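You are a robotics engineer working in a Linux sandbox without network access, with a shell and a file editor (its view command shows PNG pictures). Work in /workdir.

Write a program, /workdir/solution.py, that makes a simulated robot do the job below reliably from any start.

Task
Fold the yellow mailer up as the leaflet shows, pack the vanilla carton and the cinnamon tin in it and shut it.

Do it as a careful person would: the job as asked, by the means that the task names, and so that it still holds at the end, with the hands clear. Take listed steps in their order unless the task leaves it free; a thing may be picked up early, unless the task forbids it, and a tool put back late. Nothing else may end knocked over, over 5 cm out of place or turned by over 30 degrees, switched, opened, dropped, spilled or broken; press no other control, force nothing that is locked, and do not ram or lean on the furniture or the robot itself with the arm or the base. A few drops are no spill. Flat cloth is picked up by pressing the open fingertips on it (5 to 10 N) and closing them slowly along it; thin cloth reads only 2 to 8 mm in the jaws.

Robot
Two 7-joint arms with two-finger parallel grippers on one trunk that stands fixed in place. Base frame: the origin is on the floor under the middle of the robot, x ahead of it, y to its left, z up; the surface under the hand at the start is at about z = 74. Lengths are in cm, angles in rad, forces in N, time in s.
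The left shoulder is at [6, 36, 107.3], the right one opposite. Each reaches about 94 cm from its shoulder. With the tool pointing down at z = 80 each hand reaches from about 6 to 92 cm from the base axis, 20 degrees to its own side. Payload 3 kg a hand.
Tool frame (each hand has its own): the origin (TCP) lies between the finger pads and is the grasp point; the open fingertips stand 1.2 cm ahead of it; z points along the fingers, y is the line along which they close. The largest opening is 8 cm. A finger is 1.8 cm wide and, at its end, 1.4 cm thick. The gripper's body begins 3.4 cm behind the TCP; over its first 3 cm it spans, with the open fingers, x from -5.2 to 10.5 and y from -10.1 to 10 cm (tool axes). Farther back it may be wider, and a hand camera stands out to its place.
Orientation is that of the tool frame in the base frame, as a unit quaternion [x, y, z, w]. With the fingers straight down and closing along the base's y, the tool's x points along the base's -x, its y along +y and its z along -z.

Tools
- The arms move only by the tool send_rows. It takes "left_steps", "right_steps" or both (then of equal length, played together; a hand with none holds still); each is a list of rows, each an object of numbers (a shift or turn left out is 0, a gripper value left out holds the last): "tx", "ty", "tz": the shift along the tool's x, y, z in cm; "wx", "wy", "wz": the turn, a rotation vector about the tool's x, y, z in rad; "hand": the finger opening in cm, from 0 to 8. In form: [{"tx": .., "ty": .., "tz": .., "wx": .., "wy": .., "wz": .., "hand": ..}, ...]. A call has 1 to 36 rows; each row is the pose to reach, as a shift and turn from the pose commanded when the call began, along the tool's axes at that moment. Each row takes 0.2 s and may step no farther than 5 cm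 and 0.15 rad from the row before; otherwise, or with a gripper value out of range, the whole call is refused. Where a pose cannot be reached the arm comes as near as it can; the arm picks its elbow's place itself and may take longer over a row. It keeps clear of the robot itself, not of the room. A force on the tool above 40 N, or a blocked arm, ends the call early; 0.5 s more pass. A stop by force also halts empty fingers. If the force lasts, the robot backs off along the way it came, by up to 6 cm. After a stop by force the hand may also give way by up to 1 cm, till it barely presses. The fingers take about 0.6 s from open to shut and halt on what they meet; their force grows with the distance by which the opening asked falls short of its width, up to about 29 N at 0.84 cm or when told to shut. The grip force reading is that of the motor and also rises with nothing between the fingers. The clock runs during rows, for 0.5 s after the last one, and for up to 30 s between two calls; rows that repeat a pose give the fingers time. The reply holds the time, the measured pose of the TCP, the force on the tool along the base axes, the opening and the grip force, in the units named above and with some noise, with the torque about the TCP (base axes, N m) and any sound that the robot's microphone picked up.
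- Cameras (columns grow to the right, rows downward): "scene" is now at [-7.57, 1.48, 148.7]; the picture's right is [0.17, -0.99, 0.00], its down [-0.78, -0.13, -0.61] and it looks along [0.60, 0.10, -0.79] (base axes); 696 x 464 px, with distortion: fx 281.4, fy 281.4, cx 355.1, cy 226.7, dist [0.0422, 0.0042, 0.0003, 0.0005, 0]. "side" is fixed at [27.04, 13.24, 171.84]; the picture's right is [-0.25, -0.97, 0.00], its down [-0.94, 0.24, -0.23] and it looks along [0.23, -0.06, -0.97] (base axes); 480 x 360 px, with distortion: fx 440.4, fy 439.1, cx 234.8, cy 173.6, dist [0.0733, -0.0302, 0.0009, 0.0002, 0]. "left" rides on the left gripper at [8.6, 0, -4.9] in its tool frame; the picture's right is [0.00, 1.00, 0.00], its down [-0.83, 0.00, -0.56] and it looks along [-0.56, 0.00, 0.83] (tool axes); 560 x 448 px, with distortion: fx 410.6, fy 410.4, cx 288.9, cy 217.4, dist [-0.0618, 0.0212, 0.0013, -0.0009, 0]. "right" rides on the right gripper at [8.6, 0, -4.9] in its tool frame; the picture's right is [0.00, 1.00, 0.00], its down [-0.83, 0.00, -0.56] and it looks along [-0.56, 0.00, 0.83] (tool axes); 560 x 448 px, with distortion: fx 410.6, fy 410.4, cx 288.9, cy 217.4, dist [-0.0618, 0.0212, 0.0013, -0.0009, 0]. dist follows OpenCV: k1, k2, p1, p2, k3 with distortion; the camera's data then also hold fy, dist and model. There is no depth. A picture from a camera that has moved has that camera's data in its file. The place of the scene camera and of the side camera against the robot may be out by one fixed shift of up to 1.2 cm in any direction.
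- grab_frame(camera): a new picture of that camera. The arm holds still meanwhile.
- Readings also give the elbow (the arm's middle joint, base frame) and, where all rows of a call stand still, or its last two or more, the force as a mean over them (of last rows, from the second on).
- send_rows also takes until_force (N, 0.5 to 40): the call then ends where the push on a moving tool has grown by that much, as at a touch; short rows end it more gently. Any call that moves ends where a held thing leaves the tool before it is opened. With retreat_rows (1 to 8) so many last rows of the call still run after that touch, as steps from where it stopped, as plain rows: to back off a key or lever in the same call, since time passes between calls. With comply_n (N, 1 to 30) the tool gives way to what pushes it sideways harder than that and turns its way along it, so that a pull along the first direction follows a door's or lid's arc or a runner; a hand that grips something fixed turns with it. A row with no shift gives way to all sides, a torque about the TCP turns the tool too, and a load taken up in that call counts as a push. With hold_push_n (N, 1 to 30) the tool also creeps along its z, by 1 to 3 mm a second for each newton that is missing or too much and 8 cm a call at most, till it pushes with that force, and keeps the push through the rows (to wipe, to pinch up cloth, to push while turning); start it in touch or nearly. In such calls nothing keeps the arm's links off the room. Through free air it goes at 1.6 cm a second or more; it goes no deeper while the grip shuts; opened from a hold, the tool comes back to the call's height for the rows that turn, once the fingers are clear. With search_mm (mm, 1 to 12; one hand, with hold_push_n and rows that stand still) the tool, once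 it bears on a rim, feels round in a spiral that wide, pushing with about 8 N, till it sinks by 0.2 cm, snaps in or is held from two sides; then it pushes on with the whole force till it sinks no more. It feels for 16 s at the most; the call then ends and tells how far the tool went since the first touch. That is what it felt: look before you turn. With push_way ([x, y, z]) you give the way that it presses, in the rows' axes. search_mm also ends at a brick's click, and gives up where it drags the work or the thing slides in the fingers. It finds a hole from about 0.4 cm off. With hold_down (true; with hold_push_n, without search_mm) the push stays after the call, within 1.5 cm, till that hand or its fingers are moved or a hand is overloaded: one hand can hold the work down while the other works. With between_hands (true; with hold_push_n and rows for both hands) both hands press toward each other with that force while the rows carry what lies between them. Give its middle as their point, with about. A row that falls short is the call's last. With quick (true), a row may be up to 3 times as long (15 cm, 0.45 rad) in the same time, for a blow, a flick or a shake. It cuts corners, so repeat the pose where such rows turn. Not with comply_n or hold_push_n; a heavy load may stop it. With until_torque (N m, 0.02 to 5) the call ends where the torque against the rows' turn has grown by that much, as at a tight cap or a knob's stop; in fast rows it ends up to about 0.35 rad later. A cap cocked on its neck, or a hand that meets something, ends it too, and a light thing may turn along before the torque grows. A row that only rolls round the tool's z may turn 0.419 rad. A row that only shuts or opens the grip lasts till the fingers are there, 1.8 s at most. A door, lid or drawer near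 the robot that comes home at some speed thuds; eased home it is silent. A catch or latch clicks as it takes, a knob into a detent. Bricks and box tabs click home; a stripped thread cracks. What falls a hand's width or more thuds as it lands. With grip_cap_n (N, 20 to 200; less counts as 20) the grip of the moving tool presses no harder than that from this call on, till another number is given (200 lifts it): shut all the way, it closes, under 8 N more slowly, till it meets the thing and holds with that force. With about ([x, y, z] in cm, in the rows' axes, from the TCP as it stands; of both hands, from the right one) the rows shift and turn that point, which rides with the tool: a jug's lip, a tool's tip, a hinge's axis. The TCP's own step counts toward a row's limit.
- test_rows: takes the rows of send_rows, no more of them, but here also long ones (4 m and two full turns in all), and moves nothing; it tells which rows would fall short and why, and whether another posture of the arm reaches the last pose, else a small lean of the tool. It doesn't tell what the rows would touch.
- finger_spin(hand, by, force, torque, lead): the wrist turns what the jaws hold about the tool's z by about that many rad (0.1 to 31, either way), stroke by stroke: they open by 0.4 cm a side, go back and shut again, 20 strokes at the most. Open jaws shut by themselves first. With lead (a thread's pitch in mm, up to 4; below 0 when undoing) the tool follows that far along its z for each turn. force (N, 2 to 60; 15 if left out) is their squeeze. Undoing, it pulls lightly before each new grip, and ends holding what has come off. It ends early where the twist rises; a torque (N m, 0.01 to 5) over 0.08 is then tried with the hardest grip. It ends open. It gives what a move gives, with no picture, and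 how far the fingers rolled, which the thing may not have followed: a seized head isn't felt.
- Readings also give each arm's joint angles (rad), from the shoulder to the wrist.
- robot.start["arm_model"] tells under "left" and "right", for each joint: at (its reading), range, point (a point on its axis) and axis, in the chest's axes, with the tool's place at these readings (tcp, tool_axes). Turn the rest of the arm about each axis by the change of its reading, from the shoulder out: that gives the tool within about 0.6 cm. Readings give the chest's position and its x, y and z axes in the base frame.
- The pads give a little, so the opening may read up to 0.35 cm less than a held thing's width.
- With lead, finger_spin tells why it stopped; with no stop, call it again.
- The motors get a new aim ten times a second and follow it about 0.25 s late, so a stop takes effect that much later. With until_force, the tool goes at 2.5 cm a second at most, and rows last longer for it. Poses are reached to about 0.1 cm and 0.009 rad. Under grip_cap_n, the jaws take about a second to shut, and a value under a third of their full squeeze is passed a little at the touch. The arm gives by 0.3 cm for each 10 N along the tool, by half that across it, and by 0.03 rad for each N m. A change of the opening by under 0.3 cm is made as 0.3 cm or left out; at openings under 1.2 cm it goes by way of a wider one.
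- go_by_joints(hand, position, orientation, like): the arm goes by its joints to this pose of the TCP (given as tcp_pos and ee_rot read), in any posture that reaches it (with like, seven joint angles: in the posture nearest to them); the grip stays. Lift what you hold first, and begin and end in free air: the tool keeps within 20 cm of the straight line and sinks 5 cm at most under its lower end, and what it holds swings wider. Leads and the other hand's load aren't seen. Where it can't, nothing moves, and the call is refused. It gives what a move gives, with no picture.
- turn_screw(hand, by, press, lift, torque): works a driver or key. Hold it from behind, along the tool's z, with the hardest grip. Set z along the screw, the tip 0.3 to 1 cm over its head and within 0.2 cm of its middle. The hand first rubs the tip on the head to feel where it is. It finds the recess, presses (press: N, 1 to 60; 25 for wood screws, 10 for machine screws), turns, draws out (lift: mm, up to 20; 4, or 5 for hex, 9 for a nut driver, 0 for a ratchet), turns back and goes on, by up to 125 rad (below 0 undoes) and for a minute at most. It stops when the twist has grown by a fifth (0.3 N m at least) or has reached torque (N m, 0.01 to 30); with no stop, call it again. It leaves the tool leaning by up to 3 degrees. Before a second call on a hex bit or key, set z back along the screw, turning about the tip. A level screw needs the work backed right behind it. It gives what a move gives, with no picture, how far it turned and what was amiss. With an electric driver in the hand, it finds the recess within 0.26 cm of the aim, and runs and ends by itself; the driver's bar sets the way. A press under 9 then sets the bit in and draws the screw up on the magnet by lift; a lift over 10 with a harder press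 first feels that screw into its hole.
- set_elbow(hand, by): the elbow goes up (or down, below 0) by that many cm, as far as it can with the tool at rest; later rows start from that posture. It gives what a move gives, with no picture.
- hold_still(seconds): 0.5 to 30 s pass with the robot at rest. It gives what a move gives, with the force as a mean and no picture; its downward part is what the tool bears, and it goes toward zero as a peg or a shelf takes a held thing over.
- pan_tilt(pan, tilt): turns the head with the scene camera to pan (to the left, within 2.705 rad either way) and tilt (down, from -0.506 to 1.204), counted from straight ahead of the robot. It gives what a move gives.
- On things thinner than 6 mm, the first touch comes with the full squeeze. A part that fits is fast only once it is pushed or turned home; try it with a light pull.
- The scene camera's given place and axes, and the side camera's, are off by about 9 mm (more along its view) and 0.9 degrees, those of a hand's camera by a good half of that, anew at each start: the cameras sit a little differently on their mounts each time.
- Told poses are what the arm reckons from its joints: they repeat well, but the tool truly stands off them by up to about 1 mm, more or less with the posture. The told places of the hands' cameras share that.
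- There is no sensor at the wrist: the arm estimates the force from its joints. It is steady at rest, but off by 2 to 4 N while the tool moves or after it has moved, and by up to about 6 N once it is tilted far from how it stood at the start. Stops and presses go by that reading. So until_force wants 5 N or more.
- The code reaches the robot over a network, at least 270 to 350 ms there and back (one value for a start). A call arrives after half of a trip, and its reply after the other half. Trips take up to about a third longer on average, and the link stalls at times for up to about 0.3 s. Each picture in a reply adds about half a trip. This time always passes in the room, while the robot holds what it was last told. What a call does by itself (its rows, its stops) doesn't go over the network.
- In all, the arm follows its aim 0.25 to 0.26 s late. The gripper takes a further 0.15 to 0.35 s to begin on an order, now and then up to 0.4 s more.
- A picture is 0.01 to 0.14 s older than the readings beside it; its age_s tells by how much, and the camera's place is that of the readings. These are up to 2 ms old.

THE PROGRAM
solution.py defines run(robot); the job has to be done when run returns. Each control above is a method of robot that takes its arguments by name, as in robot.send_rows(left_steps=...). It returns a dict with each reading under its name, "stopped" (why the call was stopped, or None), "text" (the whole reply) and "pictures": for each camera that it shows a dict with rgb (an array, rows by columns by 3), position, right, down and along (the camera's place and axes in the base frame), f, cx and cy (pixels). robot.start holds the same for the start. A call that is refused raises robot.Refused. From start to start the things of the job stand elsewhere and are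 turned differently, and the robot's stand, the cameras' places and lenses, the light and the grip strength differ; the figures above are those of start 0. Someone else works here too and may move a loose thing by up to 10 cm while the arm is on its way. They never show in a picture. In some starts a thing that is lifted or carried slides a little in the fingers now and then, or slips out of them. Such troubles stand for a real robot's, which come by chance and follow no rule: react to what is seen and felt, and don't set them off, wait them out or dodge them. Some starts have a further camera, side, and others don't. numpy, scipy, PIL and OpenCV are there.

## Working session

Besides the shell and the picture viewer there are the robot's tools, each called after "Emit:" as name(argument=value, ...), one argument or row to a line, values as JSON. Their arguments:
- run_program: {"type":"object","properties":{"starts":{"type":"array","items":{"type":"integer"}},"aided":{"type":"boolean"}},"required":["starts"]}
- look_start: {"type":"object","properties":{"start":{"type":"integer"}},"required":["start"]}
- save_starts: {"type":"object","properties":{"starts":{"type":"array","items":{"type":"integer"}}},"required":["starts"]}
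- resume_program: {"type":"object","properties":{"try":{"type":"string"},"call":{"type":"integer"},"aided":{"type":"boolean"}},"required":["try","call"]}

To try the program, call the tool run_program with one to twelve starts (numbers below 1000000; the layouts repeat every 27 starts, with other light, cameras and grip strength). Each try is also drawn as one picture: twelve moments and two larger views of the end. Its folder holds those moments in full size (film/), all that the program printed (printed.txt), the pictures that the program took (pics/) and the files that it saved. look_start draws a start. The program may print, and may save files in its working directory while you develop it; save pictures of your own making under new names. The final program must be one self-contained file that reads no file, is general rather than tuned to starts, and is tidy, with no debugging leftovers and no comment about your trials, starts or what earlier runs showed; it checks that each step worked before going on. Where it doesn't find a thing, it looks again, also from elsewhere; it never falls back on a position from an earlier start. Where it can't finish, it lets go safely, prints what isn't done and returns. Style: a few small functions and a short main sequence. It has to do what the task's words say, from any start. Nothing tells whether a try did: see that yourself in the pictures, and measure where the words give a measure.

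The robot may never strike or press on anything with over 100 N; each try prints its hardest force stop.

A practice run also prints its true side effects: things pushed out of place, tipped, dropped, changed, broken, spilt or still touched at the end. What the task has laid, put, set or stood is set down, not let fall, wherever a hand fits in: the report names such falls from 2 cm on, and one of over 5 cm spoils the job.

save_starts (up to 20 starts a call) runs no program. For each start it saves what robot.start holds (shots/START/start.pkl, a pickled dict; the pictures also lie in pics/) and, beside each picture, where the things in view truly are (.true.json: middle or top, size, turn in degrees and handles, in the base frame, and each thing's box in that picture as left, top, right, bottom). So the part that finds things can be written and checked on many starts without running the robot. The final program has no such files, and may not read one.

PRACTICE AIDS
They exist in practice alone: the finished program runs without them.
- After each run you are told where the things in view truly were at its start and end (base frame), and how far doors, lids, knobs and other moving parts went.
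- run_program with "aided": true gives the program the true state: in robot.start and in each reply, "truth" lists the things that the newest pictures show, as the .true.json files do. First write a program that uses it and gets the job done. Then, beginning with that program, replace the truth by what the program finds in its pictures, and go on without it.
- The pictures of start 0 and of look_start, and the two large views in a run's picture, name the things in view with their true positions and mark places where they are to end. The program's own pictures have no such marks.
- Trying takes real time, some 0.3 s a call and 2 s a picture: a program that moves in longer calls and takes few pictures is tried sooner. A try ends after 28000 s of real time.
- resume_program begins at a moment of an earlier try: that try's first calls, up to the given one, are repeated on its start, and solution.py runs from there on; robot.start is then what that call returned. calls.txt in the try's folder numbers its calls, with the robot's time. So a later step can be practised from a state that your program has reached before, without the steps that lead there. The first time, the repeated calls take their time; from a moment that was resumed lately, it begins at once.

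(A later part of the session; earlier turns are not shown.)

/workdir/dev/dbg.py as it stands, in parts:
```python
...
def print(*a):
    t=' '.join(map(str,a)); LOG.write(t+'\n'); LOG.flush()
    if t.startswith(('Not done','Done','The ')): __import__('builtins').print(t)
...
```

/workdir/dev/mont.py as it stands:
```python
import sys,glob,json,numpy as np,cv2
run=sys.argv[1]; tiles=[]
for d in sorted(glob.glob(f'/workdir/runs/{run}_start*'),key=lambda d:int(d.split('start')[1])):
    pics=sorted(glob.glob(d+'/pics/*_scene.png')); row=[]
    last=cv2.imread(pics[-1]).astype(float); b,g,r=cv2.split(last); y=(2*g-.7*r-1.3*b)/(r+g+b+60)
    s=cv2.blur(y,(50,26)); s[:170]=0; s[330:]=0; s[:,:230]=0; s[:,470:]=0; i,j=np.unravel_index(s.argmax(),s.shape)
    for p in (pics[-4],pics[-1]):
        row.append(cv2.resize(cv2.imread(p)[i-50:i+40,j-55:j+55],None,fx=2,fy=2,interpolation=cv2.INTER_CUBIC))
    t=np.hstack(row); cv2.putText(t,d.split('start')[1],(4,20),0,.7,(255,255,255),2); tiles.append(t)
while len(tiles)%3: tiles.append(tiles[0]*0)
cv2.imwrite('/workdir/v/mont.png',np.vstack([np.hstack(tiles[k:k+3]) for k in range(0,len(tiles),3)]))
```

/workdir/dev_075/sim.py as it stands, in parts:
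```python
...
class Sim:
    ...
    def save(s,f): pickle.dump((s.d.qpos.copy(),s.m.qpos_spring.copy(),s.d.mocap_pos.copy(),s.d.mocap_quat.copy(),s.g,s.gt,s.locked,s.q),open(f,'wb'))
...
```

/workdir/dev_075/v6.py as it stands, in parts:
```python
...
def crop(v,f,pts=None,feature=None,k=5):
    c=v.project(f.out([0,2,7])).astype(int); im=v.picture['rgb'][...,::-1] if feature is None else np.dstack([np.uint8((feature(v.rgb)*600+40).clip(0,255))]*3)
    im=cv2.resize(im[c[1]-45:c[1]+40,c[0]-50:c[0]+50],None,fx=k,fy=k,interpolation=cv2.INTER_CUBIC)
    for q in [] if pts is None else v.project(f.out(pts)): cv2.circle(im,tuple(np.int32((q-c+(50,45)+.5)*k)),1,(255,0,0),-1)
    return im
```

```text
truly, at the start (base frame, cm): yellow mailer middle [53.9, -17.3, 74.1], turned -69.0 degrees; vanilla carton middle [64.0, 15.4, 74.8], turned -6.0 degrees; yellow mailer inside top [54.2, -17.2, 74.3], turned -69.0 degrees; cinnamon tin middle [45.6, -46.7, 74.8], turned -76.0 degrees; yellow mailer left inner wall middle [47.2, -0.2, 74.1], turned to 0.0 degrees (shut 90.0, open 0.0); yellow mailer left wall top middle [48.4, -3.3, 74.1], turned to 0.0 degrees (shut 90.0, open 0.0); yellow mailer right front ear middle [50.1, -30.4, 74.1], turned to -0.0 degrees (shut 90.0, open 0.0); yellow mailer left outer wall middle [49.6, -6.3, 74.1], turned to -0.0 degrees (shut 90.0, open 0.0); shredding drum middle [57.5, -59.5, 79.5], turned -90.0 degrees; yellow mailer left front ear middle [42.3, -10.2, 74.1], turned to -0.0 degrees (shut 90.0, open 0.0); yellow mailer right inner wall middle [60.5, -34.4, 74.1], turned to 0.0 degrees (shut 90.0, open 0.0); yellow mailer right wall top middle [59.3, -31.4, 74.1], turned to 0.0 degrees (shut 90.0, open 0.0); yellow mailer right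 outer wall middle [58.1, -28.3, 74.1], turned to -0.0 degrees (shut 90.0, open 0.0); yellow dish middle [47.0, -59.0, 76.1], turned -90.0 degrees; yellow mailer left back ear middle [57.6, -4.2, 74.1], turned to 0.0 degrees (shut 90.0, open 0.0); yellow mailer front wall middle [46.1, -20.3, 74.1], turned to 0.0 degrees (shut 90.0, open 0.0)
truly, at the end (base frame, cm): yellow mailer middle [50.4, -1.9, 74.1], turned -93.0 degrees; vanilla carton middle [71.5, 21.5, 74.8], turned 0.0 degrees; yellow mailer inside top [50.8, -1.9, 74.3], turned -93.0 degrees; cinnamon tin middle [70.0, -25.5, 74.8], turned -179.0 degrees; yellow mailer tuck flap middle [56.4, -2.1, 93.1], turned to 0.0 degrees (shut 90.0, open 0.0); yellow mailer left lid wing middle [56.6, 7.7, 85.3], turned to 1.0 degrees (shut 90.0, open 0.0); yellow mailer right lid wing middle [55.7, -12.0, 85.3], turned to 1.3 degrees (shut 90.0, open 0.0); yellow mailer left inner wall middle [51.1, 13.4, 81.1], turned to -4.8 degrees (shut 90.0, open 0.0); yellow mailer right wall top middle [50.0, -10.4, 80.0], turned to 92.0 degrees (shut 90.0, open 0.0); yellow mailer lid middle [56.2, -2.1, 85.3], turned to 0.4 degrees (shut 90.0, open 0.0); yellow mailer left wall top middle [51.0, 11.2, 78.7], turned to 5.7 degrees (shut 90.0, open 0.0); yellow mailer right front ear middle [47.0, -10.2, 77.0], turned to 89.5 degrees (shut 90.0, open 0.0); yellow mailer right outer wall middle [50.0, -10.7, 77.1], turned to 89.5 degrees (shut 90.0, open 0.0); yellow mailer right inner wall middle [50.1, -10.0, 77.1], turned to 87.4 degrees (shut 90.0, open 0.0); yellow mailer right back ear middle [53.2, -10.5, 77.0], turned to 89.5 degrees (shut 90.0, open 0.0); yellow mailer left front ear middle [47.8, 6.9, 77.0],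 turned to 85.6 degrees (shut 90.0, open 0.0)
truly, parts that move: yellow mailer left inner wall turns from 90 (shut) to 0 (open) degrees: 0 at the start, -15.7 to 1.3 on the way, -4.8 at the end; yellow mailer left wall top turns from 90 (shut) to 0 (open) degrees: 0 at the start, -37.3 to 21.7 on the way, 5.7 at the end; yellow mailer right front ear turns from 90 (shut) to 0 (open) degrees: -0 at the start, -0 to 164.6 on the way, 89.5 at the end; yellow mailer left outer wall turns from 90 (shut) to 0 (open) degrees: -0 at the start, -2.3 to 90.7 on the way, 90.6 at the end; yellow mailer left front ear turns from 90 (shut) to 0 (open) degrees: -0 at the start, -1 to 163.2 on the way, 85.6 at the end; yellow mailer right inner wall turns from 90 (shut) to 0 (open) degrees: 0 at the start, 0 to 110.8 on the way, 87.4 at the end; yellow mailer right wall top turns from 90 (shut) to 0 (open) degrees: 0 at the start, 0 to 98.7 on the way, 92 at the end; yellow mailer right outer wall turns from 90 (shut) to 0 (open) degrees: -0 at the start, -2.2 to 90.4 on the way, 89.5 at the end
Not done: fold the mailer, pack the vanilla carton, pack the cinnamon tin, shut the mailer (a hand is blocked).

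start 10810: the program ran to its end; ended at 776 s after 322 calls; force stops 0; side effects: none; picture: runs/091_start10810/film.png
truly, at the start (base frame, cm): yellow mailer middle [62.3, 0.5, 74.1], turned -136.0 degrees; vanilla carton middle [56.1, 32.0, 74.8], turned -135.0 degrees; yellow mailer inside top [62.5, 0.2, 74.3], turned -136.0 degrees; cinnamon tin middle [54.5, -24.8, 74.8], turned -134.0 degrees; yellow mailer front wall middle [56.4, 6.4, 74.1], turned to 0.0 degrees (shut 90.0, open 0.0); yellow mailer left front ear middle [64.3, 14.0, 74.1], turned to -0.0 degrees (shut 90.0, open 0.0); yellow mailer right front ear middle [48.7, -1.2, 74.1], turned to -0.0 degrees (shut 90.0, open 0.0); yellow mailer right back ear middle [60.2, -13.0, 74.1], turned to 0.0 degrees (shut 90.0, open 0.0); yellow mailer right inner wall middle [49.2, -12.3, 74.1], turned to 0.0 degrees (shut 90.0, open 0.0); yellow mailer right wall top middle [51.5, -10.1, 74.1], turned to 0.0 degrees (shut 90.0, open 0.0); yellow mailer right outer wall middle [53.8, -7.8, 74.1], turned to -0.0 degrees (shut 90.0, open 0.0); yellow mailer left outer wall middle [70.7, 8.8, 74.1], turned to -0.0 degrees (shut 90.0, open 0.0); yellow mailer right lid wing middle [66.8, -18.3, 74.1], turned to 0.0 degrees (shut 90.0, open 0.0); yellow mailer left wall top middle [73.0, 11.1, 74.1], turned to 0.0 degrees (shut 90.0, open 0.0); shredding drum middle [62.5, -39.5, 79.5], turned -90.0 degrees; yellow mailer left inner wall middle [75.3, 13.3, 74.1], turned to 0.0 degrees (shut 90.0, open 0.0)
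truly, at the end (base frame, cm): yellow mailer middle [54.5, 4.6, 74.1], turned -85.0 degrees; vanilla carton middle [54.1, 7.6, 75.1], turned -174.0 degrees; cinnamon tin middle [55.0, 1.5, 75.1], turned -173.0 degrees; shredding drum middle [62.5, -39.5, 79.5], turned -90.0 degrees; grater housing middle [72.5, -39.0, 79.0], turned -90.0 degrees; yellow dish middle [52.0, -39.0, 76.1], turned -90.0 degrees; grater column middle [53.5, -51.0, 77.7], turned -90.0 degrees; hinge pin middle [65.7, 56.5, 74.8], turned -90.0 degrees; cheddar chunk middle [53.5, -60.0, 76.1], turned -90.0 degrees; grater base middle [68.5, -58.0, 76.0], turned -90.0 degrees; heat dial middle [75.5, 53.5, 74.8], turned -90.0 degrees; yellow mailer left wall top middle [53.6, 13.0, 80.0], turned to 92.1 degrees (shut 90.0, open 0.0); yellow mailer left back ear middle [56.6, 13.3, 76.9], turned to 89.5 degrees (shut 90.0, open 0.0); yellow mailer left outer wall middle [53.6, 13.4, 77.1], turned to 89.5 degrees (shut 90.0, open 0.0); yellow mailer left inner wall middle [53.7, 12.7, 77.1], turned to 87.2 degrees (shut 90.0, open 0.0); yellow mailer left lid wing middle [53.8, 11.8, 77.7], turned to 101.5 degrees (shut 90.0, open 0.0)
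truly, parts that move: yellow mailer front wall turns from 90 (shut) to 0 (open) degrees: 0 at the start, -11.4 to 91.4 on the way, 89.3 at the end; yellow mailer left front ear turns from 90 (shut) to 0 (open) degrees: -0 at the start, -1.5 to 163.7 on the way, 89.5 at the end; yellow mailer right front ear turns from 90 (shut) to 0 (open) degrees: -0 at the start, -0 to 163.6 on the way, 89.5 at the end; yellow mailer right back ear turns from 90 (shut) to 0 (open) degrees: 0 at the start, 0 to 149.5 on the way, 89.5 at the end; yellow mailer right inner wall turns from 90 (shut) to 0 (open) degrees: 0 at the start, 0 to 109.9 on the way, 88.6 at the end; yellow mailer right wall top turns from 90 (shut) to 0 (open) degrees: 0 at the start, 0 to 98.2 on the way, 90.7 at the end; yellow mailer right outer wall turns from 90 (shut) to 0 (open) degrees: -0 at the start, -2.4 to 90.4 on the way, 90 at the end; yellow mailer left outer wall turns from 90 (shut) to 0 (open) degrees: -0 at the start, -2.6 to 90.5 on the way, 89.5 at the end
Done: the mailer is folded, packed and shut.

start 10813: the program ran to its end; ended at 765 s after 322 calls; force stops 0; side effects: none; picture: runs/091_start10813/film.png
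truly, at the start (base frame, cm): yellow mailer middle [60.3, 8.0, 74.1], turned 134.0 degrees; vanilla carton middle [76.7, 20.5, 74.8], turned -155.0 degrees; yellow mailer inside top [60.0, 7.7, 74.3], turned 134.0 degrees; cinnamon tin middle [68.3, -32.4, 74.8], turned -90.0 degrees; yellow mailer left lid wing middle [55.3, -10.6, 74.1], turned to 0.0 degrees (shut 90.0, open 0.0); yellow mailer right front ear middle [58.6, 21.5, 74.1], turned to -0.0 degrees (shut 90.0, open 0.0); yellow mailer left back ear middle [62.0, -5.5, 74.1], turned to 0.0 degrees (shut 90.0, open 0.0); yellow mailer right inner wall middle [47.5, 21.1, 74.1], turned to 0.0 degrees (shut 90.0, open 0.0); yellow mailer right wall top middle [49.8, 18.8, 74.1], turned to 0.0 degrees (shut 90.0, open 0.0); hinge pin middle [65.7, 46.5, 74.8], turned -90.0 degrees; yellow mailer right outer wall middle [52.1, 16.5, 74.1], turned to -0.0 degrees (shut 90.0, open 0.0); yellow mailer lid middle [48.5, -3.5, 74.1], turned to -0.0 degrees (shut 90.0, open 0.0); yellow mailer tuck flap middle [42.9, -9.0, 74.1], turned to -0.0 degrees (shut 90.0, open 0.0); yellow mailer front wall middle [66.3, 13.8, 74.1], turned to 0.0 degrees (shut 90.0, open 0.0); yellow mailer left wall top middle [70.9, -2.8, 74.1], turned to 0.0 degrees (shut 90.0, open 0.0); yellow mailer left inner wall middle [73.1, -5.1, 74.1], turned to 0.0 degrees (shut 90.0, open 0.0)
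truly, at the end (base frame, cm): yellow mailer middle [54.3, -2.0, 74.1], turned -89.0 degrees; vanilla carton middle [54.9, 1.0, 75.1], turned -178.0 degrees; yellow mailer inside top [54.7, -2.0, 74.3], turned -89.0 degrees; shredding drum middle [62.5, -49.5, 79.5], turned -90.0 degrees; hinge pin middle [65.7, 46.5, 74.8], turned -90.0 degrees; grater housing middle [72.5, -49.0, 79.0], turned -90.0 degrees; yellow dish middle [52.0, -49.0, 76.1], turned -90.0 degrees; heat dial middle [75.5, 43.5, 74.8], turned -90.0 degrees; drip tray middle [66.7, 56.0, 75.0], turned -90.0 degrees; grater column middle [53.5, -61.0, 77.7], turned -90.0 degrees; overflow ring middle [82.0, 53.5, 74.5], turned -90.0 degrees; yellow mailer right wall top middle [54.4, -10.5, 80.0], turned to 93.8 degrees (shut 90.0, open 0.0); yellow mailer right outer wall middle [54.4, -10.8, 77.1], turned to 89.6 degrees (shut 90.0, open 0.0); yellow mailer right back ear middle [57.4, -10.5, 76.9], turned to 89.5 degrees (shut 90.0, open 0.0); yellow mailer right inner wall middle [54.4, -10.1, 77.1], turned to 85.5 degrees (shut 90.0, open 0.0); yellow mailer right lid wing middle [54.5, -9.5, 77.7], turned to 94.0 degrees (shut 90.0, open 0.0)
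truly, parts that move: yellow mailer left lid wing turns from 90 (shut) to 0 (open) degrees: 0 at the start, 0 to 172 on the way, 98.2 at the end; yellow mailer right front ear turns from 90 (shut) to 0 (open) degrees: -0 at the start, -0 to 163.8 on the way, 89.5 at the end; yellow mailer left back ear turns from 90 (shut) to 0 (open) degrees: 0 at the start, -0.3 to 158 on the way, 89.5 at the end; yellow mailer right inner wall turns from 90 (shut) to 0 (open) degrees: 0 at the start, 0 to 109.8 on the way, 85.5 at the end; yellow mailer right wall top turns from 90 (shut) to 0 (open) degrees: 0 at the start, 0 to 98.9 on the way, 93.8 at the end; yellow mailer right outer wall turns from 90 (shut) to 0 (open) degrees: -0 at the start, -2.6 to 90.4 on the way, 89.6 at the end; yellow mailer lid turns from 90 (shut) to 0 (open) degrees: -0 at the start, -0.9 to 91.4 on the way, 91.3 at the end; yellow mailer tuck flap turns from 90 (shut) to 0 (open) degrees: -0 at the start, -0 to 113.7 on the way, 88.2 at the end
Done: the mailer is folded, packed and shut.

start 10818: the program ran to its end; ended at 706 s after 292 calls; force stops 0; side effects: none; picture: runs/091_start10818/film.png
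truly, at the start (base frame, cm): yellow mailer middle [57.5, -2.0, 74.1], turned -22.0 degrees; vanilla carton middle [55.1, 36.5, 74.8], turned 16.0 degrees; yellow mailer inside top [57.6, -1.7, 74.3], turned -22.0 degrees; cinnamon tin middle [43.1, -21.1, 74.8], turned 167.0 degrees; yellow mailer left lid wing middle [54.5, 17.0, 74.1], turned to 0.0 degrees (shut 90.0, open 0.0); yellow mailer tuck flap middle [66.5, 20.6, 74.1], turned to -0.0 degrees (shut 90.0, open 0.0); yellow mailer lid middle [63.6, 13.3, 74.1], turned to -0.0 degrees (shut 90.0, open 0.0); yellow mailer left back ear middle [50.4, 9.6, 74.1], turned to 0.0 degrees (shut 90.0, open 0.0); yellow mailer back wall middle [60.6, 5.7, 74.1], turned to -0.0 degrees (shut 90.0, open 0.0); yellow mailer front wall middle [54.4, -9.8, 74.1], turned to 0.0 degrees (shut 90.0, open 0.0); shredding drum middle [52.5, -44.5, 79.5], turned -90.0 degrees; yellow mailer right front ear middle [64.5, -13.7, 74.1], turned to -0.0 degrees (shut 90.0, open 0.0); yellow mailer right lid wing middle [72.8, 9.7, 74.1], turned to 0.0 degrees (shut 90.0, open 0.0); yellow mailer left outer wall middle [46.5, 2.4, 74.1], turned to -0.0 degrees (shut 90.0, open 0.0); yellow mailer left wall top middle [43.5, 3.6, 74.1], turned to 0.0 degrees (shut 90.0, open 0.0); yellow mailer left front ear middle [44.3, -5.6, 74.1], turned to -0.0 degrees (shut 90.0, open 0.0)
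truly, at the end (base frame, cm): yellow mailer middle [49.9, -0.7, 74.2], turned -88.0 degrees; vanilla carton middle [50.8, 2.5, 75.2], turned 2.0 degrees; yellow mailer inside top [50.3, -0.6, 74.3], turned -88.0 degrees; cinnamon tin middle [50.3, -3.8, 75.2], turned -179.0 degrees; grater housing middle [62.5, -44.0, 79.0], turned -90.0 degrees; shredding drum middle [52.5, -44.5, 79.5], turned -90.0 degrees; heat dial middle [65.5, 48.5, 74.8], turned -90.0 degrees; hinge pin middle [55.7, 51.5, 74.8], turned -90.0 degrees; yellow dish middle [42.0, -44.0, 76.1], turned -90.0 degrees; grater column middle [43.5, -56.0, 77.7], turned -90.0 degrees; drip tray middle [56.7, 61.0, 75.0], turned -90.0 degrees; overflow ring middle [72.0, 58.5, 74.5], turned -90.0 degrees; grater base middle [58.5, -63.0, 76.0], turned -90.0 degrees; leaflet middle [82.4, -63.0, 87.3], turned -90.0 degrees; yellow mailer right wall top middle [50.2, -9.2, 80.0], turned to 94.9 degrees (shut 90.0, open 0.0); cheddar chunk middle [43.5, -65.0, 76.1], turned -90.0 degrees
truly, parts that move: yellow mailer left lid wing turns from 90 (shut) to 0 (open) degrees: 0 at the start, 0 to 172 on the way, 95.3 at the end; yellow mailer tuck flap turns from 90 (shut) to 0 (open) degrees: -0 at the start, -0 to 114.1 on the way, 88.1 at the end; yellow mailer lid turns from 90 (shut) to 0 (open) degrees: -0 at the start, -1.4 to 91.4 on the way, 91.4 at the end; yellow mailer left back ear turns from 90 (shut) to 0 (open) degrees: 0 at the start, -0.2 to 156.8 on the way, 89.5 at the end; yellow mailer back wall turns from 90 (shut) to 0 (open) degrees: -0 at the start, -0 to 138.3 on the way, 91.1 at the end; yellow mailer front wall turns from 90 (shut) to 0 (open) degrees: 0 at the start, -12.7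 to 91.4 on the way, 89.3 at the end; yellow mailer right front ear turns from 90 (shut) to 0 (open) degrees: -0 at the start, -0 to 165.9 on the way, 89.5 at the end; yellow mailer right lid wing turns from 90 (shut) to 0 (open) degrees: 0 at the start, 0 to 172 on the way, 95.6 at the end
Done: the mailer is folded, packed and shut.

start 10819: the program ran to its end; ended at 850 s after 344 calls; force stops 0; side effects: none; picture: runs/091_start10819/film.png
truly, at the start (base frame, cm): yellow mailer middle [62.2, -15.1, 74.1], turned 50.0 degrees; vanilla carton middle [53.7, 27.9, 74.8], turned -57.0 degrees; yellow mailer inside top [61.9, -14.9, 74.3], turned 50.0 degrees; cinnamon tin middle [57.1, -39.6, 74.8], turned 59.0 degrees; yellow mailer left front ear middle [61.5, -28.7, 74.1], turned to -0.0 degrees (shut 90.0, open 0.0); yellow mailer left wall top middle [52.5, -26.7, 74.1], turned to 0.0 degrees (shut 90.0, open 0.0); yellow mailer left inner wall middle [50.4, -29.2, 74.1], turned to 0.0 degrees (shut 90.0, open 0.0); yellow mailer left outer wall middle [54.6, -24.2, 74.1], turned to -0.0 degrees (shut 90.0, open 0.0); shredding drum middle [57.5, -49.5, 79.5], turned -90.0 degrees; yellow mailer left back ear middle [48.9, -18.2, 74.1], turned to 0.0 degrees (shut 90.0, open 0.0); grater housing middle [67.5, -49.0, 79.0], turned -90.0 degrees; yellow mailer front wall middle [68.6, -20.5, 74.1], turned to 0.0 degrees (shut 90.0, open 0.0); yellow mailer right lid wing middle [55.8, 3.1, 74.1], turned to 0.0 degrees (shut 90.0, open 0.0); yellow dish middle [47.0, -49.0, 76.1], turned -90.0 degrees; yellow mailer back wall middle [55.8, -9.8, 74.1], turned to -0.0 degrees (shut 90.0, open 0.0); yellow mailer tuck flap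 middle [43.5, 0.5, 74.1], turned to -0.0 degrees (shut 90.0, open 0.0)
truly, at the end (base frame, cm): yellow mailer middle [49.9, -1.9, 74.1], turned -90.0 degrees; vanilla carton middle [50.4, 1.1, 75.1], turned 1.0 degrees; yellow mailer inside top [50.3, -1.9, 74.3], turned -90.0 degrees; cinnamon tin middle [50.2, -5.3, 75.1], turned 2.0 degrees; shredding drum middle [57.5, -49.5, 79.5], turned -90.0 degrees; grater housing middle [67.5, -49.0, 79.0], turned -90.0 degrees; hinge pin middle [60.7, 46.5, 74.8], turned -90.0 degrees; heat dial middle [70.5, 43.5, 74.8], turned -90.0 degrees; yellow dish middle [47.0, -49.0, 76.1], turned -90.0 degrees; drip tray middle [61.7, 56.0, 75.0], turned -90.0 degrees; grater column middle [48.5, -61.0, 77.7], turned -90.0 degrees; overflow ring middle [77.0, 53.5, 74.5], turned -90.0 degrees; yellow mailer right wall top middle [50.0, -10.4, 80.0], turned to 93.7 degrees (shut 90.0, open 0.0); grater base middle [63.5, -68.0, 76.0], turned -90.0 degrees; yellow mailer right back ear middle [52.9, -10.4, 76.9], turned to 89.5 degrees (shut 90.0, open 0.0); yellow mailer right outer wall middle [50.0, -10.7, 77.1], turned to 89.5 degrees (shut 90.0, open 0.0)
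truly, parts that move: yellow mailer left front ear turns from 90 (shut) to 0 (open) degrees: -0 at the start, -1.5 to 166.1 on the way, 89.5 at the end; yellow mailer left wall top turns from 90 (shut) to 0 (open) degrees: 0 at the start, 0 to 99.3 on the way, 90.9 at the end; yellow mailer left inner wall turns from 90 (shut) to 0 (open) degrees: 0 at the start, 0 to 110.3 on the way, 88.4 at the end; yellow mailer left outer wall turns from 90 (shut) to 0 (open) degrees: -0 at the start, -2.8 to 90.5 on the way, 89.5 at the end; yellow mailer left back ear turns from 90 (shut) to 0 (open) degrees: 0 at the start, -0.4 to 157.5 on the way, 89.5 at the end; yellow mailer front wall turns from 90 (shut) to 0 (open) degrees: 0 at the start, -12.3 to 91.2 on the way, 89.2 at the end; yellow mailer right lid wing turns from 90 (shut) to 0 (open) degrees: 0 at the start, -2.4 to 172 on the way, 97.7 at the end; yellow mailer back wall turns from 90 (shut) to 0 (open) degrees: -0 at the start, -0 to 138 on the way, 91.2 at the end
Done: the mailer is folded, packed and shut.

start 10821: the program ran to its end; ended at 771 s after 300 calls; force stops 0; side effects: none; picture: runs/091_start10821/film.png
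truly, at the start (base frame, cm): yellow mailer middle [55.2, -2.6, 74.1], turned -46.0 degrees; vanilla carton middle [51.3, 21.6, 74.8], turned -65.0 degrees; yellow mailer inside top [55.5, -2.3, 74.3], turned -46.0 degrees; cinnamon tin middle [57.6, -30.6, 74.8], turned -93.0 degrees; yellow mailer left lid wing middle [60.4, 16.0, 74.1], turned to 0.0 degrees (shut 90.0, open 0.0); yellow mailer left back ear middle [53.6, 11.0, 74.1], turned to 0.0 degrees (shut 90.0, open 0.0); yellow mailer lid middle [67.1, 8.9, 74.1], turned to -0.0 degrees (shut 90.0, open 0.0); yellow mailer back wall middle [61.2, 3.2, 74.1], turned to -0.0 degrees (shut 90.0, open 0.0); yellow mailer left outer wall middle [47.0, 6.0, 74.1], turned to -0.0 degrees (shut 90.0, open 0.0); yellow mailer left wall top middle [44.8, 8.3, 74.1], turned to 0.0 degrees (shut 90.0, open 0.0); yellow mailer left inner wall middle [42.5, 10.7, 74.1], turned to 0.0 degrees (shut 90.0, open 0.0); yellow mailer tuck flap middle [72.8, 14.3, 74.1], turned to -0.0 degrees (shut 90.0, open 0.0); grater housing middle [62.5, -49.0, 79.0], turned -90.0 degrees; shredding drum middle [52.5, -49.5, 79.5], turned -90.0 degrees; yellow mailer left front ear middle [41.7, -0.4, 74.1], turned to -0.0 degrees (shut 90.0, open 0.0); yellow mailer right lid wing middle [74.0, 1.8, 74.1], turned to 0.0 degrees (shut 90.0, open 0.0)
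truly, at the end (base frame, cm): yellow mailer middle [49.8, -2.0, 74.2], turned -90.0 degrees; vanilla carton middle [50.7, 1.1, 75.2], turned 1.0 degrees; yellow mailer inside top [50.2, -2.0, 74.3], turned -90.0 degrees; cinnamon tin middle [50.2, -5.2, 75.2], turned -179.0 degrees; grater housing middle [62.5, -49.0, 79.0], turned -90.0 degrees; shredding drum middle [52.5, -49.5, 79.5], turned -90.0 degrees; heat dial middle [65.5, 43.5, 74.8], turned -90.0 degrees; hinge pin middle [55.7, 46.5, 74.8], turned -90.0 degrees; drip tray middle [56.7, 56.0, 75.0], turned -90.0 degrees; overflow ring middle [72.0, 53.5, 74.5], turned -90.0 degrees; yellow dish middle [42.0, -49.0, 76.1], turned -90.0 degrees; grater column middle [43.5, -61.0, 77.7], turned -90.0 degrees; yellow mailer right wall top middle [49.9, -10.5, 80.0], turned to 94.9 degrees (shut 90.0, open 0.0); grater base middle [58.5, -68.0, 76.0], turned -90.0 degrees; yellow mailer right back ear middle [52.8, -10.4, 76.9], turned to 89.5 degrees (shut 90.0, open 0.0); yellow mailer right outer wall middle [49.9, -10.8, 77.1], turned to 89.6 degrees (shut 90.0, open 0.0)
truly, parts that move: yellow mailer left lid wing turns from 90 (shut) to 0 (open) degrees: 0 at the start, 0 to 172 on the way, 95.4 at the end; yellow mailer left back ear turns from 90 (shut) to 0 (open) degrees: 0 at the start, -0.4 to 157.8 on the way, 89.5 at the end; yellow mailer lid turns from 90 (shut) to 0 (open) degrees: -0 at the start, -0.3 to 91.4 on the way, 91.4 at the end; yellow mailer back wall turns from 90 (shut) to 0 (open) degrees: -0 at the start, -0 to 137.7 on the way, 91.1 at the end; yellow mailer left outer wall turns from 90 (shut) to 0 (open) degrees: -0 at the start, -2.5 to 90.4 on the way, 89.5 at the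 end; yellow mailer left wall top turns from 90 (shut) to 0 (open) degrees: 0 at the start, 0 to 99.2 on the way, 91.8 at the end; yellow mailer left inner wall turns from 90 (shut) to 0 (open) degrees: 0 at the start, 0 to 109.4 on the way, 87.5 at the end; yellow mailer tuck flap turns from 90 (shut) to 0 (open) degrees: -0 at the start, -0 to 115.7 on the way, 88.2 at the end
Done: the mailer is folded, packed and shut.

start 10822: the program ran to its end; ended at 696 s after 279 calls; force stops 0; side effects: none; picture: runs/091_start10822/film.png
truly, at the start (base frame, cm): yellow mailer middle [51.7, -6.1, 74.1], turned -86.0 degrees; vanilla carton middle [58.1, 21.2, 74.8], turned 19.0 degrees; yellow mailer inside top [52.1, -6.0, 74.3], turned -86.0 degrees; cinnamon tin middle [73.0, -24.5, 74.8], turned -99.0 degrees; yellow mailer right inner wall middle [52.9, -24.3, 74.1], turned to 0.0 degrees (shut 90.0, open 0.0); heat dial middle [70.5, 38.5, 74.8], turned -90.0 degrees; yellow mailer right wall top middle [52.7, -21.1, 74.1], turned to 0.0 degrees (shut 90.0, open 0.0); yellow mailer right outer wall middle [52.5, -17.8, 74.1], turned to -0.0 degrees (shut 90.0, open 0.0); hinge pin middle [60.7, 41.5, 74.8], turned -90.0 degrees; yellow mailer right back ear middle [60.6, -16.3, 74.1], turned to 0.0 degrees (shut 90.0, open 0.0); shredding drum middle [57.5, -54.5, 79.5], turned -90.0 degrees; yellow mailer left inner wall middle [50.4, 12.2, 74.1], turned to 0.0 degrees (shut 90.0, open 0.0); yellow mailer right front ear middle [44.2, -17.4, 74.1], turned to -0.0 degrees (shut 90.0, open 0.0); grater housing middle [67.5, -54.0, 79.0], turned -90.0 degrees; yellow mailer left lid wing middle [67.6, 4.9, 74.1], turned to 0.0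 degrees (shut 90.0, open 0.0); yellow mailer left back ear middle [59.1, 5.3, 74.1], turned to 0.0 degrees (shut 90.0, open 0.0)
truly, at the end (base frame, cm): yellow mailer middle [49.7, -1.8, 74.1], turned -88.0 degrees; vanilla carton middle [50.2, 1.2, 75.1], turned 3.0 degrees; yellow mailer inside top [50.1, -1.8, 74.3], turned -88.0 degrees; cinnamon tin middle [50.4, -5.1, 75.1], turned -177.0 degrees; hinge pin middle [60.7, 41.5, 74.8], turned -90.0 degrees; shredding drum middle [57.5, -54.5, 79.5], turned -90.0 degrees; grater housing middle [67.5, -54.0, 79.0], turned -90.0 degrees; heat dial middle [70.5, 38.5, 74.8], turned -90.0 degrees; drip tray middle [61.7, 51.0, 75.0], turned -90.0 degrees; yellow dish middle [47.0, -54.0, 76.1], turned -90.0 degrees; overflow ring middle [77.0, 48.5, 74.5], turned -90.0 degrees; grater column middle [48.5, -66.0, 77.7], turned -90.0 degrees; yellow mailer right wall top middle [49.9, -10.3, 80.0], turned to 93.8 degrees (shut 90.0, open 0.0); yellow mailer right back ear middle [52.9, -10.3, 76.9], turned to 89.5 degrees (shut 90.0, open 0.0); yellow mailer right outer wall middle [49.9, -10.7, 77.1], turned to 89.5 degrees (shut 90.0, open 0.0); yellow mailer right inner wall middle [49.9, -10.0, 77.1], turned to 85.5 degrees (shut 90.0, open 0.0)
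truly, parts that move: yellow mailer right inner wall turns from 90 (shut) to 0 (open) degrees: 0 at the start, 0 to 109.8 on the way, 85.5 at the end; yellow mailer right wall top turns from 90 (shut) to 0 (open) degrees: 0 at the start, 0 to 99 on the way, 93.8 at the end; yellow mailer right outer wall turns from 90 (shut) to 0 (open) degrees: -0 at the start, -2.2 to 90.4 on the way, 89.5 at the end; yellow mailer right back ear turns from 90 (shut) to 0 (open) degrees: 0 at the start, 0 to 150.7 on the way, 89.5 at the end; yellow mailer left inner wall turns from 90 (shut) to 0 (open) degrees: 0 at the start, 0 to 108.9 on the way, 90.2 at the end; yellow mailer right front ear turns from 90 (shut) to 0 (open) degrees: -0 at the start, -0 to 164 on the way, 89.5 at the end; yellow mailer left lid wing turns from 90 (shut) to 0 (open) degrees: 0 at the start, 0 to 172 on the way, 94.5 at the end; yellow mailer left back ear turns from 90 (shut) to 0 (open) degrees: 0 at the start, -0.5 to 155.6 on the way, 89.5 at the end
Done: the mailer is folded, packed and shut.

start 10825: the program ran to its end; ended at 707 s after 301 calls; force stops 0; side effects: none; picture: runs/091_start10825/film.png
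truly, at the start (base frame, cm): yellow mailer middle [56.9, 5.0, 74.1], turned -160.0 degrees; vanilla carton middle [51.6, 22.9, 74.8], turned 15.0 degrees; yellow mailer inside top [57.0, 4.6, 74.3], turned -160.0 degrees; cinnamon tin middle [45.7, -19.2, 74.8], turned -169.0 degrees; yellow mailer tuck flap middle [65.3, -17.9, 74.1], turned to -0.0 degrees (shut 90.0, open 0.0); yellow mailer lid middle [62.6, -10.6, 74.1], turned to -0.0 degrees (shut 90.0, open 0.0); yellow mailer right lid wing middle [53.4, -14.0, 74.1], turned to 0.0 degrees (shut 90.0, open 0.0); yellow mailer left lid wing middle [71.9, -7.2, 74.1], turned to 0.0 degrees (shut 90.0, open 0.0); yellow mailer back wall middle [59.8, -2.9, 74.1], turned to -0.0 degrees (shut 90.0, open 0.0); yellow mailer right back ear middle [49.5, -6.5, 74.1], turned to 0.0 degrees (shut 90.0, open 0.0); hinge pin middle [60.7, 46.5, 74.8], turned -90.0 degrees; yellow mailer front wall middle [54.0, 12.8, 74.1], turned to 0.0 degrees (shut 90.0, open 0.0); yellow mailer left back ear middle [69.9, 1.0, 74.1], turned to 0.0 degrees (shut 90.0, open 0.0); yellow mailer left front ear middle [64.2, 16.4, 74.1], turned to -0.0 degrees (shut 90.0, open 0.0); grater housing middle [67.5, -49.0, 79.0], turned -90.0 degrees; shredding drum middle [57.5, -49.5, 79.5], turned -90.0 degrees
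truly, at the end (base frame, cm): yellow mailer middle [49.9, -2.0, 74.1], turned -89.0 degrees; vanilla carton middle [50.8, 1.1, 75.1], turned 1.0 degrees; yellow mailer inside top [50.3, -2.0, 74.3], turned -89.0 degrees; cinnamon tin middle [50.4, -5.2, 75.1], turned -179.0 degrees; shredding drum middle [57.5, -49.5, 79.5], turned -90.0 degrees; grater housing middle [67.5, -49.0, 79.0], turned -90.0 degrees; hinge pin middle [60.7, 46.5, 74.8], turned -90.0 degrees; heat dial middle [70.5, 43.5, 74.8], turned -90.0 degrees; yellow dish middle [47.0, -49.0, 76.1], turned -90.0 degrees; drip tray middle [61.7, 56.0, 75.0], turned -90.0 degrees; grater column middle [48.5, -61.0, 77.7], turned -90.0 degrees; overflow ring middle [77.0, 53.5, 74.5], turned -90.0 degrees; yellow mailer right wall top middle [50.0, -10.6, 80.0], turned to 93.8 degrees (shut 90.0, open 0.0); grater base middle [63.5, -68.0, 76.0], turned -90.0 degrees; yellow mailer right back ear middle [52.9, -10.5, 76.9], turned to 89.5 degrees (shut 90.0, open 0.0); yellow mailer right outer wall middle [50.0, -10.9, 77.1], turned to 89.6 degrees (shut 90.0, open 0.0)
truly, parts that move: yellow mailer tuck flap turns from 90 (shut) to 0 (open) degrees: -0 at the start, -0 to 115.2 on the way, 88.2 at the end; yellow mailer lid turns from 90 (shut) to 0 (open) degrees: -0 at the start, -1.4 to 91.4 on the way, 91.4 at the end; yellow mailer right lid wing turns from 90 (shut) to 0 (open) degrees: 0 at the start, -0.5 to 172 on the way, 101.4 at the end; yellow mailer left lid wing turns from 90 (shut) to 0 (open) degrees: 0 at the start, 0 to 172 on the way, 94.5 at the end; yellow mailer back wall turns from 90 (shut) to 0 (open) degrees: -0 at the start, -0 to 138 on the way, 91.1 at the end; yellow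 mailer right back ear turns from 90 (shut) to 0 (open) degrees: 0 at the start, 0 to 146.5 on the way, 89.5 at the end; yellow mailer front wall turns from 90 (shut) to 0 (open) degrees: 0 at the start, -11.8 to 90.9 on the way, 89.3 at the end; yellow mailer left back ear turns from 90 (shut) to 0 (open) degrees: 0 at the start, -0.4 to 153 on the way, 89.5 at the end
Done: the mailer is folded, packed and shut.

start 10826: the program ran to its end; ended at 302 s after 141 calls; force stops 0; side effects: none; picture: runs/091_start10826/film.png
truly, at the start (base frame, cm): yellow mailer middle [59.1, -6.5, 74.1], turned 16.0 degrees; vanilla carton middle [74.4, 18.3, 74.8], turned 62.0 degrees; yellow mailer inside top [58.9, -6.1, 74.3], turned 16.0 degrees; cinnamon tin middle [45.6, -25.0, 74.8], turned -71.0 degrees; yellow mailer left front ear middle [50.8, -17.3, 74.1], turned to -0.0 degrees (shut 90.0, open 0.0); yellow mailer left outer wall middle [47.7, -9.6, 74.1], turned to -0.0 degrees (shut 90.0, open 0.0); yellow mailer right lid wing middle [64.1, 12.1, 74.1], turned to 0.0 degrees (shut 90.0, open 0.0); yellow mailer left wall top middle [44.5, -10.5, 74.1], turned to -0.0 degrees (shut 90.0, open 0.0); yellow mailer front wall middle [61.3, -14.5, 74.1], turned to 0.0 degrees (shut 90.0, open 0.0); yellow mailer left inner wall middle [41.4, -11.4, 74.1], turned to 0.0 degrees (shut 90.0, open 0.0); yellow mailer tuck flap middle [52.5, 17.0, 74.1], turned to -0.0 degrees (shut 90.0, open 0.0); yellow mailer lid middle [54.6, 9.5, 74.1], turned to -0.0 degrees (shut 90.0, open 0.0); yellow mailer right back ear middle [67.3, 4.3, 74.1], turned to 0.0 degrees (shut 90.0, open 0.0); yellow mailer left back ear middle [46.4, -1.5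, 74.1], turned to 0.0 degrees (shut 90.0, open 0.0); yellow mailer back wall middle [56.8, 1.6, 74.1], turned to -0.0 degrees (shut 90.0, open 0.0); yellow mailer right front ear middle [71.7, -11.5, 74.1], turned to -0.0 degrees (shut 90.0, open 0.0)
truly, at the end (base frame, cm): yellow mailer middle [58.1, 0.0, 79.1], turned -97.0 degrees; vanilla carton middle [72.1, 25.0, 74.8], turned -180.0 degrees; yellow mailer inside top [58.4, -0.1, 78.8], turned -97.0 degrees; cinnamon tin middle [72.1, -25.0, 74.8], turned -180.0 degrees; yellow mailer front wall middle [55.2, 0.3, 86.9], turned to 8.3 degrees (shut 90.0, open 0.0); yellow mailer left front ear middle [56.6, 11.1, 86.8], turned to 0.0 degrees (shut 90.0, open 0.0); shredding drum middle [57.5, -49.5, 79.5], turned -90.0 degrees; yellow mailer right front ear middle [53.9, -10.4, 86.8], turned to 0.9 degrees (shut 90.0, open 0.0); grater housing middle [67.5, -49.0, 79.0], turned -90.0 degrees; yellow mailer left outer wall middle [59.6, 11.7, 79.1], turned to 0.3 degrees (shut 90.0, open 0.0); yellow mailer left wall top middle [60.0, 14.9, 79.1], turned to -0.0 degrees (shut 90.0, open 0.0); yellow dish middle [47.0, -49.0, 76.1], turned -90.0 degrees; yellow mailer right outer wall middle [56.6, -11.7, 79.1], turned to 0.2 degrees (shut 90.0, open 0.0); yellow mailer left inner wall middle [60.5, 18.1, 79.1], turned to -0.0 degrees (shut 90.0, open 0.0); yellow mailer right inner wall middle [55.8, -18.2, 79.1], turned to 0.1 degrees (shut 90.0, open 0.0); yellow mailer right wall top middle [56.2, -15.0, 79.1], turned to -0.2 degrees (shut 90.0, open 0.0)
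truly, parts that move: yellow mailer left front ear turns from 90 (shut) to 0 (open) degrees: -0 at the start, -0 to -0 on the way, 0 at the end; yellow mailer left outer wall turns from 90 (shut) to 0 (open) degrees: -0 at the start, -2.7 to 0.3 on the way, 0.3 at the end; yellow mailer right lid wing turns from 90 (shut) to 0 (open) degrees: 0 at the start, 0 to 1.4 on the way, 1.4 at the end; yellow mailer left wall top turns from 90 (shut) to 0 (open) degrees: -0 at the start, -0 to -0 on the way, -0 at the end; yellow mailer front wall turns from 90 (shut) to 0 (open) degrees: 0 at the start, -11.9 to 88.1 on the way, 8.3 at the end; yellow mailer left inner wall turns from 90 (shut) to 0 (open) degrees: 0 at the start, 0 to 0 on the way, -0 at the end; yellow mailer tuck flap turns from 90 (shut) to 0 (open) degrees: -0 at the start, -0 to -0 on the way, 0 at the end; yellow mailer lid turns from 90 (shut) to 0 (open) degrees: -0 at the start, -0 to 1.1 on the way, -0 at the end
Not done: fold the mailer, pack the vanilla carton, pack the cinnamon tin, shut the mailer (the mailer slipped while its back wall was folded).
```

```bash
cd /workdir; cmp solution.py dev/final_v4.py && echo same; python3 dev/mont.py 091 | tail -1; python3 - <<'E'
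def L(r):
    rows=[l.split() for l in open(f'/workdir/runs/{r}/calls.txt') if l[0].isdigit()]
    t=[float(x[1]) for x in rows]
    return [(int(x[0]),t[i],round(t[i]-t[i-1],1),x[3][:2]) for i,x in enumerate(rows) if i]
print(L('091_start10808')[-18:]); print(L('091_start10826')[-26:])
E
ls runs/091_start10808/film runs/091_start10826/film
```

```text
same
[(178, 426.0, 2.1, 'se'), (179, 429.1, 3.1, 'se'), (180, 431.2, 2.1, 'se'), (181, 434.9, 3.7, 'se'), (182, 435.9, 1.0, 'go'), (183, 441.2, 5.3, 'se'), (184, 446.5, 5.3, 'se'), (185, 451.6, 5.1, 'se'), (186, 456.0, 4.4, 'se'), (187, 459.4, 3.4, 'se'), (188, 463.7, 4.3, 'se'), (189, 467.4, 3.7, 'se'), (190, 468.9, 1.5, 'se'), (191, 470.7, 1.8, 'se'), (192, 478.8, 8.1, 'se'), (193, 480.1, 1.3, 'se'), (194, 482.4, 2.3, 'se'), (195, 490.4, 8.0, 'se')]
[(116, 233.3, 2.7, 'se'), (117, 238.9, 5.6, 'se'), (118, 240.9, 2.0, 'se'), (119, 243.7, 2.8, 'se'), (120, 244.0, 0.3, 'gr'), (121, 245.8, 1.8, 'se'), (122, 249.7, 3.9, 'se'), (123, 251.4, 1.7, 'se'), (124, 252.9, 1.5, 'se'), (125, 254.6, 1.7, 'se'), (126, 257.9, 3.3, 'se'), (127, 260.1, 2.2, 'se'), (128, 262.1, 2.0, 'se'), (129, 266.9, 4.8, 'se'), (130, 269.6, 2.7, 'se'), (131, 272.6, 3.0, 'se'), (132, 278.3, 5.7, 'se'), (133, 280.4, 2.1, 'se'), (134, 281.5, 1.1, 'go'), (135, 284.0, 2.5, 'se'), (136, 285.4, 1.4, 'se'), (137, 288.8, 3.4, 'se'), (138, 290.2, 1.4, 'se'), (139, 292.2, 2.0, 'se'), (140, 300.2, 8.0, 'se'), (141, 301.7, 1.5, 'se')]
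runs/091_start10808/film:
00_0s.png
01_37s.png
02_69s.png
03_96s.png
04_115s.png
05_138s.png
06_167s.png
07_210s.png
08_297s.png
09_370s.png
10_435s.png
11_491s.png

runs/091_start10826/film:
00_0s.png
01_35s.png
02_57s.png
03_83s.png
04_113s.png
05_133s.png
06_163s.png
07_177s.png
08_199s.png
09_241s.png
10_258s.png
11_302s.png
```

View /workdir/v/mont.png

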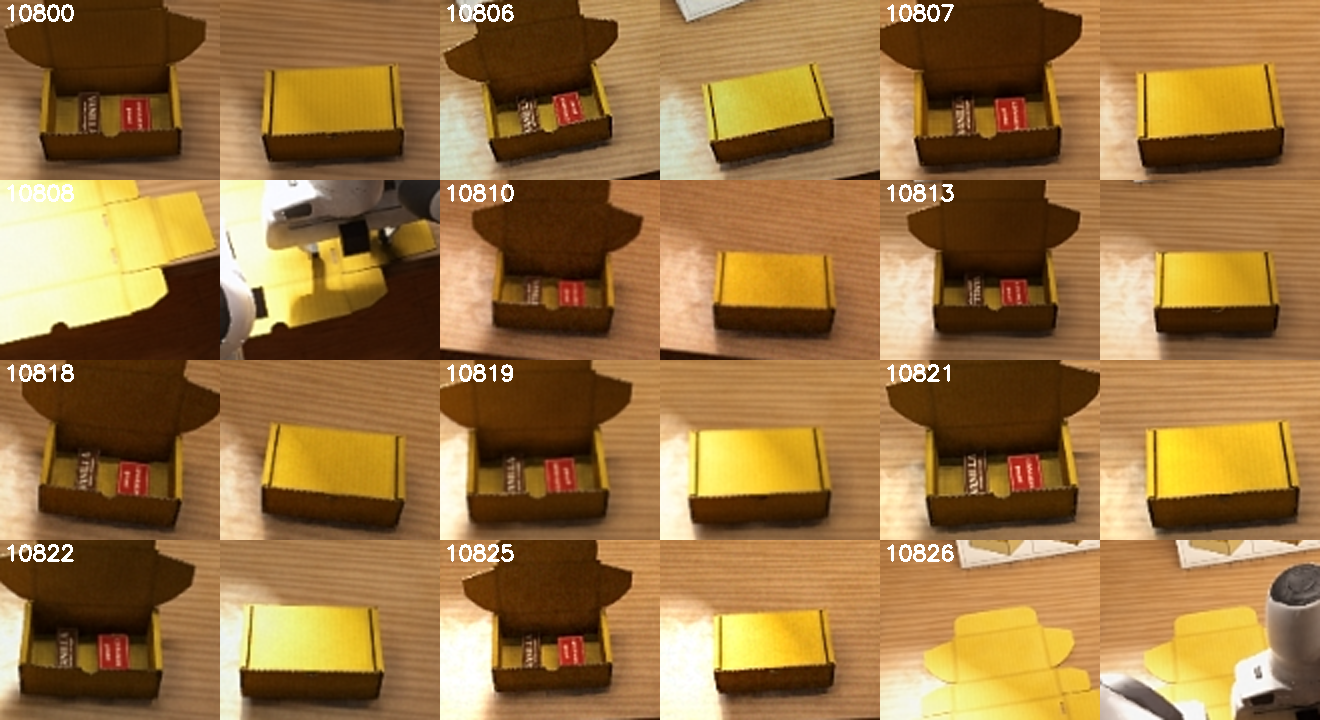

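```bash
cd /workdir; python3 - <<'E'
from PIL import Image
fs=['091_start10808/film/10_435s.png','091_start10808/film/11_491s.png','091_start10826/film/10_258s.png','091_start10826/film/11_302s.png']
o=Image.new('RGB',(1120,760))
for i,f in enumerate(fs):
    a=Image.open('runs/'+f).crop((170,90,450,280)).resize((560,380),Image.LANCZOS); o.paste(a,(i%2*560,i//2*380))
o.save('v/f.png')
E
```

```text
(no output)
```

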